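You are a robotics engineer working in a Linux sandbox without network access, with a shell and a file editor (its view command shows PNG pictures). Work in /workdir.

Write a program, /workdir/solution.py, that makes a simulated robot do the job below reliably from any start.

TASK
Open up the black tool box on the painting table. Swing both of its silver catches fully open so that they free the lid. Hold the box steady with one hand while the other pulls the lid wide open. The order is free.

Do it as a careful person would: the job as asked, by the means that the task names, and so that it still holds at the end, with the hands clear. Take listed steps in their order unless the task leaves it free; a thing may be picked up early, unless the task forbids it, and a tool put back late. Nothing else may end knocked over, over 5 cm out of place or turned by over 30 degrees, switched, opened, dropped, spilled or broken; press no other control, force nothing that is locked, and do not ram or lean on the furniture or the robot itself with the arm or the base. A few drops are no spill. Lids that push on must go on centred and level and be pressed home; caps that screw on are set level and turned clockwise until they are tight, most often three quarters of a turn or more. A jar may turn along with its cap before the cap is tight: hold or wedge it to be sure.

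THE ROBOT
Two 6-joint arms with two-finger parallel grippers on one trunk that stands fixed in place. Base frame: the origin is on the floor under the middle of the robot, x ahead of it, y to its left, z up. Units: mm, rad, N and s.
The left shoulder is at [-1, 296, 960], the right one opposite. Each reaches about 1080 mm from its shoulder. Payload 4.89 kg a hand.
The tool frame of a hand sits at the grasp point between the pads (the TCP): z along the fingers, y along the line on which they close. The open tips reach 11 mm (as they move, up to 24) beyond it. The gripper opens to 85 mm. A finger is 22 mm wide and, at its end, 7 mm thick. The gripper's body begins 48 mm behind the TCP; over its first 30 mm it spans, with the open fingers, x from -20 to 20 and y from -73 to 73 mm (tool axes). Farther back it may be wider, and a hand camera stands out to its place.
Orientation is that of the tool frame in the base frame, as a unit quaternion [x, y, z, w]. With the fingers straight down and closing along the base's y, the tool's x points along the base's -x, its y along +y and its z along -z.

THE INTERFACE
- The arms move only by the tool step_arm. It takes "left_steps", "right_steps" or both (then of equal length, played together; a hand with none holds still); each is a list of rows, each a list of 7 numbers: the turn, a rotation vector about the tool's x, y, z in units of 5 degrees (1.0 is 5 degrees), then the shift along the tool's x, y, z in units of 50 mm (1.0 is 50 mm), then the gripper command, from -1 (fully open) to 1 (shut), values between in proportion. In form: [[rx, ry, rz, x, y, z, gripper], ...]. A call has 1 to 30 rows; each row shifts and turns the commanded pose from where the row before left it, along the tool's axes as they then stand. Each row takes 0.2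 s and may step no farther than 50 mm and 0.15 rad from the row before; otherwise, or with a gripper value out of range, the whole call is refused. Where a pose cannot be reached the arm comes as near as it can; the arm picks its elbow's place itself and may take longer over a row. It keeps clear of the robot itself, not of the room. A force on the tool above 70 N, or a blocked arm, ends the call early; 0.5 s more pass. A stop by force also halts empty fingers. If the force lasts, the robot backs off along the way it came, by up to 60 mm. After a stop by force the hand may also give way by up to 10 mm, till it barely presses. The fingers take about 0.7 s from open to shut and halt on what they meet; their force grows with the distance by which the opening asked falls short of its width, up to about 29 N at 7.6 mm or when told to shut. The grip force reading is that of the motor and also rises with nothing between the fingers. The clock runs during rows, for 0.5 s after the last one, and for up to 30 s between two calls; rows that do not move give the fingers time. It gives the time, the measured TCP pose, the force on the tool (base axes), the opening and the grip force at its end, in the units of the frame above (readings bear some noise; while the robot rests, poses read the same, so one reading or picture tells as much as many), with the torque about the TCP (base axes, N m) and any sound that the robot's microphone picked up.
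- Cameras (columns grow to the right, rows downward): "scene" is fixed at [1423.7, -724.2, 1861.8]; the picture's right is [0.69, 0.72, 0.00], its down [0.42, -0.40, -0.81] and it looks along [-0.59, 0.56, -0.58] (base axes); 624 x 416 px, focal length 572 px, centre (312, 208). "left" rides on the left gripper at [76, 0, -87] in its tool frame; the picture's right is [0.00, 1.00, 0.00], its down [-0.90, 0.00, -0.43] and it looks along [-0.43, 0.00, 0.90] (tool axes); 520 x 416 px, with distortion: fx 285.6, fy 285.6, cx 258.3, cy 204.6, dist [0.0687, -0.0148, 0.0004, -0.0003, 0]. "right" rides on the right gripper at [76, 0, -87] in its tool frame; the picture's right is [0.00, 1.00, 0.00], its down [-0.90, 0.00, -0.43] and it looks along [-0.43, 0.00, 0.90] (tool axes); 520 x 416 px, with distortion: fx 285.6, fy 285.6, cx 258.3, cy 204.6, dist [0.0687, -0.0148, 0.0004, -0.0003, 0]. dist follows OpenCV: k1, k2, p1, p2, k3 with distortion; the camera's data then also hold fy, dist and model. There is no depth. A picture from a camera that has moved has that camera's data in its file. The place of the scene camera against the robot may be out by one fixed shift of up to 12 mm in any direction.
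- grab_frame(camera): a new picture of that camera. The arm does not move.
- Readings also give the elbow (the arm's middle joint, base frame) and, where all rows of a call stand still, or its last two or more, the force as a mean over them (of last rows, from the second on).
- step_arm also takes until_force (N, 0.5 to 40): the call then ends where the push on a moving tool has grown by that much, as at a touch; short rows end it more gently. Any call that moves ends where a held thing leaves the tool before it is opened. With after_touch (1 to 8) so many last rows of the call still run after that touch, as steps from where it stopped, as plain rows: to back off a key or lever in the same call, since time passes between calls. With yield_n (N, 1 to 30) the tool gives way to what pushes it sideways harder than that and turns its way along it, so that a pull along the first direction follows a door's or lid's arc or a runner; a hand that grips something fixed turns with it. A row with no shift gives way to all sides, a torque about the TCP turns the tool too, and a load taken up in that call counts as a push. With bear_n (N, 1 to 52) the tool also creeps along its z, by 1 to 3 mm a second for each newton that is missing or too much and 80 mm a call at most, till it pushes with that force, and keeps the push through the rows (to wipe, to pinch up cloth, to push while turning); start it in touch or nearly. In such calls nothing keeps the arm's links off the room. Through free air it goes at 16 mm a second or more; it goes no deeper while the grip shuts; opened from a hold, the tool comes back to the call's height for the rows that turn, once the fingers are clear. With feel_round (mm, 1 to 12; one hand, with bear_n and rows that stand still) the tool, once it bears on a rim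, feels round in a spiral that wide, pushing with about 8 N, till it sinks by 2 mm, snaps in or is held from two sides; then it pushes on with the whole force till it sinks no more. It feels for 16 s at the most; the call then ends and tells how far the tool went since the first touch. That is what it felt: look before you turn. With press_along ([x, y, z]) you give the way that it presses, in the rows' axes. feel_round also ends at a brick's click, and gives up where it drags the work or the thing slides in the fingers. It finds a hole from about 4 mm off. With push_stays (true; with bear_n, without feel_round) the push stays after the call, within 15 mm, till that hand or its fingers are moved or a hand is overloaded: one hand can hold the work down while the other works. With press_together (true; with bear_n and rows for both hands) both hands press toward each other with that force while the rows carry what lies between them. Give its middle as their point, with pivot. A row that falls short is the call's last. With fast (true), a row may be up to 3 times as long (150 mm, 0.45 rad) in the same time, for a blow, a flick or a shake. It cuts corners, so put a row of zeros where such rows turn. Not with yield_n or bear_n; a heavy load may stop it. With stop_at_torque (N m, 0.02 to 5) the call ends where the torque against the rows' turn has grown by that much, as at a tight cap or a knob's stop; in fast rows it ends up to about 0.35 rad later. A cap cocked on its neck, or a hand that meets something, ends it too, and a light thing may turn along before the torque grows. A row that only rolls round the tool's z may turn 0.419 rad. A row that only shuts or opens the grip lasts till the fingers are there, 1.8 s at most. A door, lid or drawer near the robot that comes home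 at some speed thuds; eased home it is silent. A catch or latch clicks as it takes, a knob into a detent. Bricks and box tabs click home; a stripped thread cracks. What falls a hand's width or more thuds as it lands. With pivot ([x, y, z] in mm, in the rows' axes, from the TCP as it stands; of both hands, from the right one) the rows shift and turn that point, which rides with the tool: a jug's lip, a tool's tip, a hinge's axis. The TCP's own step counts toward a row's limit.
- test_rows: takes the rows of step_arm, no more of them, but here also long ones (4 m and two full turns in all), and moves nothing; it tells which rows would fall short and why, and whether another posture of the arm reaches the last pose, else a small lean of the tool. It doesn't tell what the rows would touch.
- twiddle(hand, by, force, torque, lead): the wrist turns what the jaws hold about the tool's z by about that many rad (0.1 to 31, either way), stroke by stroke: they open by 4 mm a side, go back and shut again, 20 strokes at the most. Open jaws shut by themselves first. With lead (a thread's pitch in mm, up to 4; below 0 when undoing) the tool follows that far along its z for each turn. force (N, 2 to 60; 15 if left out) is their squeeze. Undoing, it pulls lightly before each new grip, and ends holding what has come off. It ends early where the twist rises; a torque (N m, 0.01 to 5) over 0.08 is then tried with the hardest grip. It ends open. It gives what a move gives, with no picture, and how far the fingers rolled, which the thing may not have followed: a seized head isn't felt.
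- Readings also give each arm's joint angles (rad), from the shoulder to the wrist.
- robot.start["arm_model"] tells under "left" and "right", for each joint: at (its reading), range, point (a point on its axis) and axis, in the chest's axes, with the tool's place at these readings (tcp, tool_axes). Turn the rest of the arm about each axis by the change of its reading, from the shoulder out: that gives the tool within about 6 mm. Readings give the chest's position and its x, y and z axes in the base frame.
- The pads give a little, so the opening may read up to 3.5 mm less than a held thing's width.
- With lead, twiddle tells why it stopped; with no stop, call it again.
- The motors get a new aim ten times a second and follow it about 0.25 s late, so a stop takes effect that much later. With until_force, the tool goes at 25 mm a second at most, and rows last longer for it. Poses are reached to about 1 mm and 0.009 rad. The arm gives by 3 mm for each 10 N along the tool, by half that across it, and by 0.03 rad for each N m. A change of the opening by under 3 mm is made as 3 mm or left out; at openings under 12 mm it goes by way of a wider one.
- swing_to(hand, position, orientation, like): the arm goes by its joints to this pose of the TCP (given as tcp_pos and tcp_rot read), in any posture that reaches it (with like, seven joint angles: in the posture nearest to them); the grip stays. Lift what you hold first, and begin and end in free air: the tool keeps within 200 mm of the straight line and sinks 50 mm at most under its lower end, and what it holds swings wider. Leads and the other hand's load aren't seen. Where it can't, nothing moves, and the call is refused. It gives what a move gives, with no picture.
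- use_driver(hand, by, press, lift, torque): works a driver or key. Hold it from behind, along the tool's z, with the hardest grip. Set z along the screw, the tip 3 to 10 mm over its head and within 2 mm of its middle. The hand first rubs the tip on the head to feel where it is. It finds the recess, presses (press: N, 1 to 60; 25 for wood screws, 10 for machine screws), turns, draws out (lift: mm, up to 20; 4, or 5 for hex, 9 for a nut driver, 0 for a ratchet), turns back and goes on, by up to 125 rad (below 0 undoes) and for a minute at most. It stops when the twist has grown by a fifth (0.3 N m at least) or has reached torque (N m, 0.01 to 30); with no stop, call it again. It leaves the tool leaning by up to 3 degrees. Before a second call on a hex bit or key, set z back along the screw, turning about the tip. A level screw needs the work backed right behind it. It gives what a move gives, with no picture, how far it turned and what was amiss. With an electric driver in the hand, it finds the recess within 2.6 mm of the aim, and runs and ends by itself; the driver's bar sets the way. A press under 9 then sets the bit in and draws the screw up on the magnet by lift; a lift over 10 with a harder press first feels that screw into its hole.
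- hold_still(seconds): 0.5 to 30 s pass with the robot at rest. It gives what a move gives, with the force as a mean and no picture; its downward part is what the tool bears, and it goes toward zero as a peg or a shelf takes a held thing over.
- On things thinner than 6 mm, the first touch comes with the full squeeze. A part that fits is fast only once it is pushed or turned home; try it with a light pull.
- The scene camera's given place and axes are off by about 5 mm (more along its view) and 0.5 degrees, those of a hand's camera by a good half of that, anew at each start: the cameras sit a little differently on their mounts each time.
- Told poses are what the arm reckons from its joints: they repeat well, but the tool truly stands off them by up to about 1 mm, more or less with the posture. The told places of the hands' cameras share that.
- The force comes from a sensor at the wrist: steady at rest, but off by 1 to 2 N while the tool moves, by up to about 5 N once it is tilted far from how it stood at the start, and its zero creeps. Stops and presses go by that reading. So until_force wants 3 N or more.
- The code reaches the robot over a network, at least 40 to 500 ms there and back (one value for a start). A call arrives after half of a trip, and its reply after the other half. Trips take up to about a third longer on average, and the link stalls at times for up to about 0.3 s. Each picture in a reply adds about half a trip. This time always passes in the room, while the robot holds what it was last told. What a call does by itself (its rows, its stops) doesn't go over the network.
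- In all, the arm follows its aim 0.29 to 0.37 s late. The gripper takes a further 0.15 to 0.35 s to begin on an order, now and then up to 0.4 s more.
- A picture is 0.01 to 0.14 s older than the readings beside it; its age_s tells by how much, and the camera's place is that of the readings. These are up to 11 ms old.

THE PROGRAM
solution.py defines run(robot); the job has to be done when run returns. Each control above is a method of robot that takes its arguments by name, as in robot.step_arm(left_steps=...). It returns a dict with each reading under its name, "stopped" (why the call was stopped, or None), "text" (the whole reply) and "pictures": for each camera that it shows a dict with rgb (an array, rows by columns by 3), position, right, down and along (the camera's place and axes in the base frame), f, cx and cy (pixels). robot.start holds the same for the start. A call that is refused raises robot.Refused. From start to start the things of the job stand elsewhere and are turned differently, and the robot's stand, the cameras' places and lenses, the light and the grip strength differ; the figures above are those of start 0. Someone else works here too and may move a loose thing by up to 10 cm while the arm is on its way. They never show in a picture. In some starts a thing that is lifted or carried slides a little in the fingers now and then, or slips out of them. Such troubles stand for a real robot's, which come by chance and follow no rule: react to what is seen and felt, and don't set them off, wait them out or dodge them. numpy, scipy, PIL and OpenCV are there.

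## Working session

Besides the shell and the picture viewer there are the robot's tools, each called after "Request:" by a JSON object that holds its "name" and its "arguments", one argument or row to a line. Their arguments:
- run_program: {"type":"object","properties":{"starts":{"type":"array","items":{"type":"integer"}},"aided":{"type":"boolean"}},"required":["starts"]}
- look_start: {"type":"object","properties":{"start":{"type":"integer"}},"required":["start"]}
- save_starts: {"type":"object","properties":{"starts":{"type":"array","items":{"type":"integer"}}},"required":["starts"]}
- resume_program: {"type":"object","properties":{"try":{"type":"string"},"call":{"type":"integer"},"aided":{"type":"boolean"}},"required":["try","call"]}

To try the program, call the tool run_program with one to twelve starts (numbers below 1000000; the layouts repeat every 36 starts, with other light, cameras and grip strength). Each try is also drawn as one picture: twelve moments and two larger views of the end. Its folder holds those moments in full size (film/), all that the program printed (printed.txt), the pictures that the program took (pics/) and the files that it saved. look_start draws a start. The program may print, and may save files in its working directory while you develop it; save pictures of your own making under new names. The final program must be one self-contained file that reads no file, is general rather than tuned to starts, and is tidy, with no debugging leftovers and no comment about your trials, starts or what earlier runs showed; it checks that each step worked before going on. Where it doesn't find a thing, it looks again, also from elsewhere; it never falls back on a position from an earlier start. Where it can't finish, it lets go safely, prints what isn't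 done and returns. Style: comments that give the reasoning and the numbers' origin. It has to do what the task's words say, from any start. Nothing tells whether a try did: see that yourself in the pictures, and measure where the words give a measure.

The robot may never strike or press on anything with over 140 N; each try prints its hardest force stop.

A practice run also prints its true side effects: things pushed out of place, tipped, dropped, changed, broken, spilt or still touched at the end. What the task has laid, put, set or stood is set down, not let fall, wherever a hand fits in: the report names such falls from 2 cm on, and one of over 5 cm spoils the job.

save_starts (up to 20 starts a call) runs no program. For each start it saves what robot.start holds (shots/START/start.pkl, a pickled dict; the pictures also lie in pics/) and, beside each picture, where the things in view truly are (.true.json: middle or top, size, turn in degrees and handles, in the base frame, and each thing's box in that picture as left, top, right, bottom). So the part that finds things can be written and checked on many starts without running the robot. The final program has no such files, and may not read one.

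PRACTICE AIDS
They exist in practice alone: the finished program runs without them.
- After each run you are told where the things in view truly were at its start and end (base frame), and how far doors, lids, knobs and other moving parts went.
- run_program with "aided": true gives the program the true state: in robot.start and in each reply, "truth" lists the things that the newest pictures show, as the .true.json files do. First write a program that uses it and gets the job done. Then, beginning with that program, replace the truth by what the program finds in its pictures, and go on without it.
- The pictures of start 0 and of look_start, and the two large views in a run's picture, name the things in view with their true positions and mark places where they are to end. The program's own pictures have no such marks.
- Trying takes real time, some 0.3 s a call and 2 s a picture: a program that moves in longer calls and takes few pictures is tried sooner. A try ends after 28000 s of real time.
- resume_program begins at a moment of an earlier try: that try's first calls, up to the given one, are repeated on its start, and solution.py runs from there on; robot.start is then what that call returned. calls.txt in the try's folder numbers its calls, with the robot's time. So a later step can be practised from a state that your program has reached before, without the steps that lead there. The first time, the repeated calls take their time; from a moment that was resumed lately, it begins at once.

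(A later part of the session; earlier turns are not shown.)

```bash
cd /workdir && cat src/0_head.py src/a_model.py
```

```text
"""Open the black tool box: both catches, then the lid, with the other hand holding the box."""
import functools
import itertools
from collections import namedtuple
from dataclasses import dataclass, replace

import cv2
import numpy as np
from scipy.spatial.distance import cdist
from scipy.spatial.transform import Rotation

# --------------------------------------------------------------------------------------
# Frames. Lengths are in mm, forces in N, and angles in degrees except for joint angles.
# --------------------------------------------------------------------------------------
HANDS = ("left", "right")
OTHER = {"left": "right", "right": "left"}
X, Y, Z = np.eye(3)


def unit(v):
    v = np.asarray(v, float)
    return v / np.linalg.norm(v, axis=-1, keepdims=True)


def dot(a, b):
    return np.sum(a * b, axis=-1)


def spin(axis, degrees):
    return Rotation.from_rotvec(unit(axis) * np.radians(degrees)).as_matrix()


def pose(axes=np.eye(3), place=(0, 0, 0)):
    T = np.eye(4)
    T[:3, :3], T[:3, 3] = axes, place
    return T


def shifted(T, by):
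    return pose(place=by) @ T


def carry(T, points):
    return np.asarray(points, float) @ T[:3, :3].T + T[:3, 3]


def axes_from(z, x):
    """Tool axes with the fingers along z and the camera's side as near to x as can be."""
    z = unit(z)
    y = unit(np.cross(z, x))
    return np.column_stack([np.cross(y, z), y, z])


# --------------------------------------------------------------------------------------
# The tool box, in its own frame: origin on the table under its middle, x along its length,
# y toward the catches, z up. The sizes were measured with the fingertips and hand cameras.
# --------------------------------------------------------------------------------------
TABLE_Z = 880.0
HALF_LENGTH, HALF_WIDTH, RIM_Z, LID_TOP_Z = 230.0, 100.0, 163.5, 219.5
WALL = 4.0
HINGE = np.array([0.0, -106.0, 164.0])
LID_OPEN = 105.0
HANDLE_Z, HANDLE_RADIUS = 227.0, 11.0
CATCH_X = (-129.0, 129.0)
CATCH_PIVOT = np.array([0.0, 104.5, 128.0])
CATCH_OPEN = 70.0
TAB = np.array([0.0, 117.0, 193.0])
LIP_Y = 106.0


def hinged(point, degrees):
    R = spin(X, degrees)
    return pose(R, point - R @ point)


def lid_at(degrees):
    return hinged(HINGE, degrees)


def catch_at(x, degrees):
    return shifted(hinged(CATCH_PIVOT, -degrees), x * X)


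def box_frame(x, y, heading, z=TABLE_Z):
    return pose(spin(Z, heading), (x, y, z))


def offset(a, b):
    """How far two places of the box lie apart: of its middle in mm, and its turn in degrees."""
    d = np.linalg.inv(a) @ b
    return np.hypot(d[0, 3], d[1, 3]), np.degrees(np.arctan2(d[1, 0], d[0, 0]))


def corner_shift(a, b):
    shift, turn = offset(a, b)
    return shift + HALF_LENGTH * np.radians(abs(turn))


def gap_to_block(points, low, high):
    """Signed distance from points to an upright block."""
    out = np.abs(points - np.add(low, high) / 2) - np.subtract(high, low) / 2
    return np.linalg.norm(np.maximum(out, 0), axis=-1) + np.minimum(out.max(axis=-1), 0)


def gap_to_body(points):
    return gap_to_block(points, (-HALF_LENGTH, -HALF_WIDTH, 0), (HALF_LENGTH, HALF_WIDTH, RIM_Z))


def gap_to_lid(points, degrees):
    """Rows of points, each against the lid at its own angle."""
    a = np.radians(np.reshape(degrees, (-1, 1)))
    y, z = points[..., 1] - HINGE[1], points[..., 2] - HINGE[2]
    y, z = y * np.cos(a) + z * np.sin(a) + HINGE[1], z * np.cos(a) - y * np.sin(a) + HINGE[2]
    # The lid's walls lean inward by 5 mm over its height.
    lean = np.clip((z - RIM_Z) / (LID_TOP_Z - RIM_Z), 0, 1) * 5
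    p = np.stack([np.abs(points[..., 0]) + lean, np.abs(y) + lean, z], axis=-1)
    shell = gap_to_block(p, (-HALF_LENGTH, -HALF_WIDTH, RIM_Z), (HALF_LENGTH, HALF_WIDTH, LID_TOP_Z))
    bar = np.stack([np.maximum(p[..., 0] - 90, 0), y, z - HANDLE_Z], axis=-1)
    return np.minimum(shell, np.linalg.norm(bar, axis=-1) - HANDLE_RADIUS)


def gap_to_catch(points, x, degrees):
    return gap_to_block(carry(np.linalg.inv(catch_at(x, degrees)), points),
                        (-24, 103, 124), (24, 125, 195))


def gap_to_room(points, box):
    """Distance to the table, what lies on it, and the post between the arms.

    Near the box there are only flat things (dishes and sponges, under 40 mm). The drill, the
    bottle and the like (up to 270 mm) stand on the far part of the table, over 280 mm from the box.
    """
    local = carry(np.linalg.inv(box), points)
    height = local[..., 2]
    away = np.hypot(np.maximum(np.abs(local[..., 0]) - HALF_LENGTH, 0),
                    np.maximum(np.abs(local[..., 1]) - HALF_WIDTH, 0))
    tall = np.maximum(height - 270, np.maximum(280 - away, 850 - points[..., 0]))
    post = np.hypot(points[..., 0] + 65, points[..., 1]) - 35
    flat = np.maximum(height - 45, 880 - points[..., 0])
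    return np.min([height - 15, flat, tall, post], axis=0)


# --------------------------------------------------------------------------------------
# The arms. Link lengths and joint ranges are those of robot.start["arm_model"]; the left
# arm is the mirror image of the right one. All of these take stacks of poses or postures.
# --------------------------------------------------------------------------------------
ARM_BASE = np.array([60.0, -420.0, 960.0])
UPPER_ARM, FOREARM, WRIST_SIDE, WRIST_DROP, WRIST_TO_TCP = 425.0, 392.0, 134.0, 100.0, 242.0
MIRROR = {"right": np.array([1.0, 1.0, 1.0]), "left": np.array([1.0, -1.0, 1.0])}
# The joint ranges, narrowed so that neither the elbow nor the wrist is ever stretched straight.
JOINT_LOW = np.array([-1.6, -1.0, 0.24, -1.14, 0.24, -3.05])
JOINT_HIGH = np.array([1.6, 1.8, 2.7, 4.75, 2.9, 3.05])


def arm_plane(heading):
    flat = np.zeros_like(heading)
    return (np.stack([np.cos(heading), np.sin(heading), flat], axis=-1),
            np.stack([-np.sin(heading), np.cos(heading), flat], axis=-1))


def skeleton(hand, q):
    """The tool's poses, and balls (centres, radii) that fill the arm's links."""
    q = np.atleast_2d(q)
    out, side = arm_plane(q[:, 0])
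    sin, cos = lambda a: np.sin(a)[:, None], lambda a: np.cos(a)[:, None]
    elbow = ARM_BASE + UPPER_ARM * (sin(q[:, 1]) * out + cos(q[:, 1]) * Z)
    wrist1 = elbow + FOREARM * (sin(q[:, 1] + q[:, 2]) * out + cos(q[:, 1] + q[:, 2]) * Z)
    wrist2 = wrist1 + WRIST_SIDE * side
    tilt = q[:, 1] + q[:, 2] - q[:, 3]
    link = cos(tilt) * out - sin(tilt) * Z
    wrist3 = wrist2 + WRIST_DROP * link
    z = (-sin(tilt) * out - cos(tilt) * Z) * sin(q[:, 4]) + side * cos(q[:, 4])
    x = -link * cos(q[:, 5]) - np.cross(z, link) * sin(q[:, 5])
    links = ((ARM_BASE + 138 * side, elbow + 138 * side, 56, 7),
             (elbow - 10 * side, elbow + 150 * side, 62, 3),
             (elbow + 7 * side, wrist1 + 7 * side, 45, 9),
             (wrist1 - 28 * side, wrist2, 48, 4),
             (wrist2 - 25 * link, wrist3, 47, 4),
             (wrist3 - 25 * z, wrist3 + 100 * z, 44, 4))
    centres = np.stack([a + (b - a) * s for a, b, _, n in links for s in np.linspace(0, 1, n)], axis=1)
    radii = np.concatenate([[r] * n for _, _, r, n in links])
    m = MIRROR[hand]
    T = np.tile(np.eye(4), (len(q), 1, 1))
    T[:, :3, 0], T[:, :3, 1], T[:, :3, 2] = x * m, np.cross(z * m, x * m), z * m
    T[:, :3, 3] = (wrist3 + WRIST_TO_TCP * z) * m
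    return T, centres * m, radii


def postures(hand, T):
    """Joint angles (elbow up, wrist as at the start) and the slack to the nearest joint limit."""
    T = np.reshape(T, (-1, 4, 4))
    x, z, place = (T[:, :3, i] * MIRROR[hand] for i in (0, 2, 3))
    wrist3 = place - WRIST_TO_TCP * z - ARM_BASE
    radius = np.maximum(np.hypot(wrist3[:, 0], wrist3[:, 1]), WRIST_SIDE)
    heading = np.arctan2(wrist3[:, 1], wrist3[:, 0]) - np.arcsin(WRIST_SIDE / radius)
    out, side = arm_plane(heading)
    tilt = np.arctan2(-dot(z, out), -z[:, 2])
    link = np.cos(tilt)[:, None] * out - np.sin(tilt)[:, None] * Z
    wrist1 = wrist3 - WRIST_DROP * link
    ahead, up = dot(wrist1, out), wrist1[:, 2]
    bend = np.arccos(np.clip((ahead ** 2 + up ** 2 - UPPER_ARM ** 2 - FOREARM ** 2)
                             / (2 * UPPER_ARM * FOREARM), -1, 1))
    lift = np.arctan2(ahead, up) - np.arctan2(FOREARM * np.sin(bend), UPPER_ARM + FOREARM * np.cos(bend))
    q = np.stack([heading, lift, bend, (lift + bend - tilt + 1.34) % (2 * np.pi) - 1.34,
                  np.arccos(np.clip(dot(z, side), -1, 1)),
                  np.arctan2(-dot(x, np.cross(z, link)), -dot(x, link))], axis=-1)
    return q, np.minimum(q - JOINT_LOW, JOINT_HIGH - q).min(axis=-1)


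def tip_reach(opening):
    """How far the tips stand beyond the TCP: they ride on 57.5 mm links, from 11 mm when open."""
    return np.sqrt(57.5 ** 2 - (opening / 2 - 5.5) ** 2) - 33


@functools.lru_cache(maxsize=None)
def hand_balls(opening):
    """Balls (x, y, z, radius) that fill the gripper and its camera. The pads come first."""
    pad, tip = opening / 2, tip_reach(opening)
    knuckle = (55 + 7 * opening / 85, -63 - 24 * opening / 85)
    quarter = ((8, pad + 4, tip - 3, 3.5), (7, pad + 4.5, tip - 14, 4.5), (6.5, pad + 5.5, tip - 27, 5.5),
               (13, pad + 8, tip - 44, 7), (7, pad + 26, tip - 51, 7), (7, pad + 16, tip - 42, 7),
               (13, pad / 2 + 10, tip / 2 - 61, 8), (5, *knuckle, 10),
               (6, (pad + 26 + knuckle[0]) / 2, (tip - 51 + knuckle[1]) / 2, 8))
    balls = [(sx * x, sy * y, z, r) for x, y, z, r in quarter for sx in (1, -1) for sy in (1, -1)]
    balls += [(0, 18, -70, 22), (0, -18, -70, 22), (0, 0, -112, 40),
              (84, 0, -100, 28), (52, 0, -125, 22), (-47, 0, -112, 22)]
    return np.array(balls)


# The balls of arm_balls, by part.
PADS, GRIPPER, LINKS = slice(0, 12), slice(0, 42), slice(42, None)
UPPER_LINKS, BELOW_SHOULDER, BULK = slice(42, 61), np.r_[0:42, 49:73], np.r_[0, 36:42, 50:73]


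def arm_balls(hand, q, opening):
    """Centres and radii of the balls of gripper and arm, for each posture."""
    T, centres, radii = skeleton(hand, q)
    grip = np.array([hand_balls(round(float(w))) for w in np.broadcast_to(opening, len(T))])
    placed = np.einsum("nij,nkj->nki", T[:, :3, :3], grip[..., :3]) + T[:, None, :3, 3]
    return np.concatenate([placed, centres], axis=1), np.concatenate([grip[0, :, 3], radii])


def gap_between(a, b):
    """The least distance between two sets of balls, over all their postures."""
    (ca, ra), (cb, rb) = a, b
    return float((cdist(ca.reshape(-1, 3), cb.reshape(-1, 3))
                  - np.tile(ra, len(ca))[:, None] - np.tile(rb, len(cb))).min())
```

```bash
cd /workdir && cat src/b_moves.py src/c_plan.py
```

```text
# --------------------------------------------------------------------------------------
# Manoeuvres, in the box's frame. Each comes in many variants of the hand's lean and roll;
# keys() gives the poses by which the planner judges a variant. The first key is where the
# hand waits and takes its last look, and the last key is where it is clear of the box again.
# --------------------------------------------------------------------------------------
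Key = namedtuple("Key", "pose opening lid touch", defaults=(0.0, 0.0, ""))
STAND_OFF = 55.0


def backed(T, by):
    return shifted(T, -by * T[:3, 2])


def fingertip(axes, point, toward):
    """The pose that puts the foremost spot of the shut fingertips (22 by 14 mm) at a point."""
    side = np.clip(axes.T @ toward / 0.15, -1, 1)
    return pose(axes, point - axes @ (11 * side[0], 7 * side[1], tip_reach(0)))


def leaning_axes(leans, headings, rolls):
    """Fingers that point down, leaning by each amount toward each side, with each roll."""
    for lean in leans:
        for heading in np.arange(headings if lean else 1) * 360 / headings:
            for roll in np.arange(rolls) * 360 / rolls:
                yield lean, spin(Z, heading) @ spin(Y, 180 - lean) @ spin(Z, roll)


@dataclass(eq=False)
class LidPress:
    """Shut fingertips bear on the closed lid. The empty box would tip over as a catch is pulled."""
    axes: np.ndarray
    spot: np.ndarray
    cost: float

    @classmethod
    def variants(cls, x):
        # Behind the handle the press has the longest lever against tipping forward.
        return [cls(axes, np.array([along, across, LID_TOP_Z]),
                    lean / 90 + abs(along - x) / 500 + (across + 50) / 300)
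                for lean, axes in leaning_axes((0, 25, 40, 55), 8, 6)
                for along in (-130, -50, 50, 130) for across in (-50, 45) if abs(along - x) < 200]

    def at(self, height):
        return fingertip(self.axes, self.spot + height * Z, -Z)

    def keys(self):
        return [Key(self.at(STAND_OFF)), Key(self.at(0), touch="lid"), Key(self.at(STAND_OFF))]


@dataclass(eq=False)
class CatchStroke:
    """Shut fingertips drag a catch off its keeper by its top, then push it down from behind."""
    axes: np.ndarray
    x: float
    cost: float
    FREED = 45.0

    @classmethod
    def variants(cls, x):
        return [cls(axes, x, lean / 90) for lean, axes in leaning_axes((0, 12, 22, 32, 42, 52), 16, 12)]

    def on_tab(self, degrees, height=0.0):
        return fingertip(self.axes, carry(catch_at(self.x, degrees), TAB) + height * Z, -Z)

    def behind(self, degrees, height=0.0):
        # 58 mm from the pivot is 8 mm inside the circle of the catch's hook.
        point = carry(catch_at(self.x, degrees), CATCH_PIVOT + 58 * Z) + height * Z
        return fingertip(self.axes, point, catch_at(0, 55)[:3, 1])

    def keys(self):
        poses = [self.on_tab(0), self.on_tab(self.FREED), self.behind(37), self.behind(56), self.behind(78)]
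        return [Key(self.on_tab(0, STAND_OFF)), *(Key(T, touch="catch") for T in poses),
                Key(self.behind(70, 100))]


@dataclass(eq=False)
class RimHold:
    """Shut fingertips brace a wall till the lid stands ajar, then bear down on the bare rim.

    The body is too wide for the jaws, and the closed lid covers all of its rim.
    """
    axes: np.ndarray
    spot: np.ndarray
    inward: np.ndarray
    ajar: float
    cost: float

    @classmethod
    def variants(cls):
        spots = [((s * HALF_LENGTH, y), -s * X) for s in (1, -1) for y in (72, 35, -5)]
        spots += [((s * 195, HALF_WIDTH), -Y) for s in (1, -1)]
        found = []
        for (place, inward), yaw, dip, roll, gap in itertools.product(
                spots, range(-56, 57, 14), (8, 16, 26, 36), (0, 90, 180, 270), (44, 60)):
            z = spin(Z, yaw) @ inward * np.cos(np.radians(dip)) - Z * np.sin(np.radians(dip))
            ajar = np.degrees(np.arctan2(gap, place[1] - HINGE[1]))
            found.append(cls(axes_from(z, Z) @ spin(Z, roll), np.array([*place, RIM_Z]), inward, ajar,
                             abs(yaw) / 100 + abs(dip - 16) / 50 + 0.4 * bool(roll) + ajar / 12))
        return found

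    def at_wall(self, depth):
        # 14 mm under the rim the wall stands at its full width, and the lid passes the fingers.
        return fingertip(self.axes, self.spot - 14 * Z + depth * self.inward, self.inward)

    def on_rim(self, height, depth=0.0):
        # The fingers cross the rim's inner edge 13 mm behind their tips.
        return backed(fingertip(self.axes, self.spot + (WALL + depth) * self.inward + height * Z, -Z), -13)

    def keys(self):
        return [Key(self.at_wall(-STAND_OFF)), Key(self.at_wall(0), touch="body"),
                Key(self.on_rim(6, -30), lid=self.ajar), Key(self.on_rim(6), lid=self.ajar, touch="body"),
                *(Key(self.on_rim(0), lid=self.ajar + more, touch="body") for more in (0, 20, 40)),
                Key(self.on_rim(25, -STAND_OFF - 20), lid=LID_OPEN)]


@dataclass(eq=False)
class HandleGrip:
    """The jaws take the bar on the lid and turn with it.

    The bar lies close on the lid, so the hand can lean far along it, but hardly across it.
    """
    grip: np.ndarray
    up: np.ndarray
    lids: tuple
    cost: float
    OPENING = 46.0

    @classmethod
    def variants(cls, lids):
        found = []
        for along, lean, tilt, roll in itertools.product(
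                (-50, -25, 0, 25, 50), range(-60, 61, 5), (-7, 0, 7), (0, 180)):
            axes, up = spin(X, tilt) @ spin(Y, 180 - lean) @ spin(Z, roll), spin(X, tilt) @ Z
            # The pads reach as far round the bar as the lid lets them: to 2 mm above it.
            corner = (11 * np.clip(-axes[2, 0] / 0.15, -1, 1), 0, tip_reach(2 * HANDLE_RADIUS))
            point = (along, 0, HANDLE_Z) - (HANDLE_Z - LID_TOP_Z - 2 - 18 * abs(up[1])) * up
            found.append(cls(pose(axes, point - axes @ corner), up, lids,
                             0.6 * (lean / 60) ** 2 + abs(tilt) / 10 + abs(along) / 200))
        return found

    def at(self, degrees, height=0.0):
        return lid_at(degrees) @ shifted(self.grip, height * self.up)

    def keys(self):
        first, last = self.lids[0], self.lids[-1]
        return [Key(self.at(first, STAND_OFF), self.OPENING, first),
                *(Key(self.at(a), self.OPENING if a in (first, last) else 22, a, "lid") for a in self.lids),
                Key(self.at(last, 36), self.OPENING, last)]


@dataclass(eq=False)
class LipLift:
    """From the front, one fingertip lifts the lid by its lip and then goes under its edge.

    As the lid rises, its front wall leans over between the jaws. They pinch it before the lid's
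    weight passes over the hinge, at about 72 degrees.
    """
    along: float
    yaw: float
    dips: tuple
    roll: float
    cost: float
    PINCH_AT, PINCHED, SEATED, DEEP = 60.0, 11.0, 7.0, 28.0

    @classmethod
    def variants(cls):
        dips = ((4, -8, 15), (12, -8, 15), (12, 0, 15), (18, 0, 15), (18, 0, 28))
        return [cls(along, yaw, dip, roll,
                    abs(yaw) / 60 + abs(along) / 100 + dip[0] / 30 + (dip[1] + 8) / 20 + (dip[2] - 15) / 50)
                for along, yaw, dip, roll in itertools.product((-18, 0, 18), range(-45, 46, 5), dips, (0, 180))]

    def opening(self, degrees):
        # Wide enough for the wall where it passes the upper fingertip, with 10 mm to spare.
        return float(np.interp(degrees, (15, 30, 45, 55, self.PINCH_AT), (80, 70, 48, 34, 30)))

    def at(self, degrees, depth, opening, drop=0.0):
        """The lower pad lies under the edge of the lid, its tip so deep behind the lip."""
        level = spin(X, np.interp(degrees, (20, self.PINCH_AT, LID_OPEN), self.dips))
        axes = level @ spin(Z, self.yaw) @ np.column_stack([X, Z, -Y])
        corner = (-11 * np.clip(self.yaw / 10, -1, 1), -opening / 2, tip_reach(opening))
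        edge = carry(lid_at(degrees), (self.along, HALF_WIDTH - WALL, HINGE[2]))
        tip = edge + level @ (0, LIP_Y - HALF_WIDTH + WALL - depth, -drop)
        return pose(axes @ spin(Z, self.roll), tip - axes @ corner)

    def keys(self):
        wide = self.opening(0)
        lifted = [(a, self.opening(a)) for a in (12, 28, 44, self.PINCH_AT)]
        lifted += [(a, self.PINCHED) for a in (self.PINCH_AT, 75, 90, LID_OPEN)]
        return [Key(self.at(0, -STAND_OFF, wide, 6), wide), Key(self.at(0, 6, wide, 6), wide, 0, "body lid"),
                *(Key(self.at(a, self.DEEP, w), w, a, "body lid") for a, w in lifted),
                Key(self.at(LID_OPEN, -STAND_OFF, 40, 14), 40, LID_OPEN)]


# --------------------------------------------------------------------------------------
# Planning: which hand does what, in which variant, and how it gets there.
# --------------------------------------------------------------------------------------
@dataclass
class Scene:
    """What is believed of the box."""
    box: np.ndarray
    lid: float = 0.0
    catches: tuple = (0.0, 0.0)


def gap_to_box(points, lid, catches):
    gaps = [gap_to_body(points), gap_to_lid(points, lid)]
    return np.min(gaps + [gap_to_catch(points, x, a) for x, a in zip(CATCH_X, catches)], axis=0)


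def gripper_gaps(keys, catches):
    """For each key, the gripper's distance to the box, but for the pads to what they are to touch."""
    balls = np.array([hand_balls(round(k.opening)) for k in keys])
    T = np.array([k.pose for k in keys])
    points = np.einsum("nij,nkj->nki", T[:, :3, :3], balls[..., :3]) + T[:, None, :3, 3]
    parts = [("body", gap_to_body(points)), ("lid", gap_to_lid(points, [k.lid for k in keys]))]
    parts += [("catch", gap_to_catch(points, x, a)) for x, a in zip(CATCH_X, catches)]
    for name, gaps in parts:
        gaps[np.array([name in k.touch for k in keys]), PADS] = np.inf
    return np.min([gaps - balls[..., 3] for _, gaps in parts], axis=(0, 2))


def arm_gaps(hand, q, opening, scene, lid):
    """The balls of each posture, and their least distance to anything but the box, or the
    links' to the box."""
    centres, radii = arm_balls(hand, q, opening)
    links = carry(np.linalg.inv(scene.box), centres[:, LINKS])
    own = np.linalg.norm(centres[:, 36:42, None] - centres[:, None, UPPER_LINKS], axis=-1)
    gaps = (gap_to_box(links, lid, scene.catches) - radii[LINKS],
            (gap_to_room(centres, scene.box) - radii)[:, BELOW_SHOULDER],
            (own - radii[36:42, None] - radii[UPPER_LINKS]).min(axis=-1) + 5)
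    return centres, radii, np.min([g.min(axis=-1) for g in gaps], axis=0)


class Family:
    """The variants of a manoeuvre in which the gripper keeps clear of the box."""

    def __init__(self, variants, catches):
        keys = [v.keys() for v in variants]
        gap = gripper_gaps([k for ks in keys for k in ks], catches).reshape(len(keys), -1).min(axis=1)
        kept = np.flatnonzero(gap > 3)
        self.variants = [variants[i] for i in kept]
        self.merit = np.minimum(gap[kept], 9) / 6 - [v.cost for v in self.variants]
        self.poses = np.array([[k.pose for k in keys[i]] for i in kept])
        self.openings = np.array([k.opening for k in keys[0]])
        self.lids = np.array([[k.lid for k in keys[i]] for i in kept])

    def options(self, hand, scene):
        """The variants that this arm can carry out, best first."""
        n = len(self.openings)
        q, slack = postures(hand, scene.box @ self.poses)
        q, slack = q.reshape(-1, n, 6), slack.reshape(-1, n).min(axis=1)
        # A joint that jumps between two keys has wrapped round, or passes a singular posture.
        smooth = np.abs(np.diff(q, axis=1)).max(axis=(1, 2)) < 0.9
        kept = np.flatnonzero(smooth & (slack > 0.05))
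        if not len(kept):
            return []
        centres, radii, gaps = arm_gaps(hand, q[kept].reshape(-1, 6), np.tile(self.openings, len(kept)),
                                        scene, self.lids[kept])
        found = [Option(hand, self.variants[i], self.merit[i] + min(slack[i], 0.35) * 5 + min(gap, 40) / 25,
                        q[i], (balls, radii))
                 for i, balls, gap in zip(kept, centres.reshape(len(kept), n, -1, 3), gaps.reshape(-1, n).min(axis=1))
                 if gap > 10]
        return sorted(found, key=lambda o: -o.merit)


# Hands high and wide apart, fingers down.
PARKED = np.array([-0.25, -0.15, 1.05, 0.9, np.pi / 2, 0.0])
Option = namedtuple("Option", "hand how merit q balls")
Plan = namedtuple("Plan", "merit worker holder")


def best_pair(working, holding, scene):
    """The best way to share a step between the hands, or None."""
    best = None
    for hand in HANDS:
        workers = working.options(hand, scene)
        holders = holding.options(OTHER[hand], scene) if workers else []
        if not holders:
            continue
        radii = holders[0].balls[1][BULK]
        rough = np.array([b.balls[0][1, BULK] for b in holders]).reshape(-1, 3)
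        for a in workers:
            if best and a.merit + holders[0].merit <= best.merit:
                break
            # A quick test with a part of the balls spares the full one for most pairs.
            gaps = np.min([(cdist(rough, c[BULK]) - radii).min(axis=1) for c in a.balls[0][1::2]], axis=0)
            for i in np.flatnonzero((gaps.reshape(len(holders), -1) - radii).min(axis=1) > 35):
                b = holders[i]
                if best and a.merit + b.merit <= best.merit:
                    break
                gap = gap_between(a.balls, b.balls)
                merit = a.merit + b.merit - max(70 - gap, 0) / 50
                if gap > 35 and (best is None or merit > best.merit):
                    best = Plan(merit, a, b)
    return best


def route(hand, start, goal, opening, scene, other):
    """Postures that lead from start to goal, clear of everything and of the other arm's balls."""
    def gaps(q):
        centres, radii, gap = arm_gaps(hand, q, opening, scene, scene.lid)
        gripper = carry(np.linalg.inv(scene.box), centres[:, GRIPPER])
        to_box = gap_to_box(gripper, scene.lid, scene.catches) - radii[GRIPPER]
        to_other = (cdist(centres.reshape(-1, 3), other[0][0]) - other[1]).min(axis=1).reshape(len(q), -1) - radii
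        return np.min([gap, to_box.min(axis=1), to_other.min(axis=1) - 15], axis=0)

    def line(a, b):
        return np.linspace(a, b, int(np.abs(b - a).max() / 0.04) + 2)

    at_start, at_goal = gaps(np.array([start, goal])) - 3
    rng = np.random.default_rng(0)
    for attempt in range(600):
        # Straight at first, then by way of one or two postures farther and farther off that line.
        shares = np.sort(rng.uniform(0, 1, (min(attempt, 1 + attempt % 2), 1)), axis=0)
        stops = start + shares * (goal - start) + rng.normal(0, min(0.15 + attempt / 250, 0.8), (len(shares), 6))
        stops = [start, *np.clip(stops, JOINT_LOW + 0.1, JOINT_HIGH - 0.1), goal]
        q = np.concatenate([line(a, b) for a, b in zip(stops, stops[1:])])
        # 45 mm is wanted, less only near an end that lies nearer to something.
        wanted = np.minimum(at_start + 40 * np.abs(q - start).max(axis=1), at_goal + 40 * np.abs(q - goal).max(axis=1))
        wanted = np.minimum(wanted, 45 if attempt < 300 else 25)
        if np.all(gaps(q[::5]) >= wanted[::5]) and np.all(gaps(q) >= wanted):
            return q
    return None


class Planner:
    def __init__(self):
        swung = (CATCH_OPEN, CATCH_OPEN)
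        self.strokes = [Family(CatchStroke.variants(x), swung) for x in CATCH_X]
        self.presses = [Family(LidPress.variants(x), (0, 0)) for x in CATCH_X]
        self.lifts = [Family(HandleGrip.variants((0, 15, 30, 45, 60, 75, 90, LID_OPEN)), swung),
                      Family(LipLift.variants(), swung)]
        self.holds = Family(RimHold.variants(), swung)
        self.carries = Family(HandleGrip.variants((0,)), (0, 0))

    def catch(self, index, scene):
        return best_pair(self.strokes[index], self.presses[index], scene)

    def lid(self, box):
        scene = Scene(box, 0.0, (CATCH_OPEN, CATCH_OPEN))
        plans = [best_pair(lifts, self.holds, scene) for lifts in self.lifts]
        return max(filter(None, plans), key=lambda p: p.merit, default=None)

    def slide(self, scene, target):
        """The best grip on the handle that serves both where the box is and where it is to go."""
        found = []
        for hand in HANDS:
            parked = arm_balls(OTHER[hand], PARKED, 0)
            there = {o.how: o for o in self.carries.options(hand, replace(scene, box=target))}
            found += [(min(o.merit, there[o.how].merit), o) for o in self.carries.options(hand, scene)
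                      if o.how in there and np.abs(o.q - there[o.how].q).max() < 0.9
                      and min(gap_between(parked, p.balls) for p in (o, there[o.how])) > 35]
        return max(found, key=lambda f: f[0], default=(0, None))[1]

    def place_for_catches(self, scene, rest):
        """The place nearest to the resting place at which the shut catches are well in reach."""
        for nearer, aside in itertools.product(range(0, 281, 35), (0, -45, 45)):
            box = shifted(rest, (-nearer, aside, 0))
            # The table ends up to 600 mm from the robot; the box is to stand well on it.
            if box[0, 3] < 690 and nearer:
                break
            plans = (self.catch(i, replace(scene, box=box)) for i in (0, 1) if scene.catches[i] < CATCH_OPEN)
            if all(p and p.merit > 6.5 for p in plans) and self.slide(scene, box):
                return box
        return None

    def resting_place(self, home):
        """Where the lid is opened and the box stays: its own place, unless the arms can't share
        the work there. Then it is the least bit aside, well within 5 cm and 30 degrees."""
        shifts = ((0, 0), (-28, 0), (-20, 20), (-20, -20), (0, 28), (0, -28))
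        nudges = sorted(itertools.product(shifts, (0, -7, 7, -13, 13, -19, 19)),
                        key=lambda n: np.hypot(*n[0]) / 28 + abs(n[1]) / 10)
        best = -np.inf, home
        for count, (shift, turn) in enumerate(nudges):
            box = shifted(home, (*shift, 0)) @ pose(spin(Z, turn))
            plan = self.lid(box)
            # A nudged box lands a little off its aim, so its plan needs more to spare.
            if plan and plan.merit > (5 if count else 2.5):
                return box
            if plan and plan.merit > best[0]:
                best = plan.merit, box
        return best[1]
```

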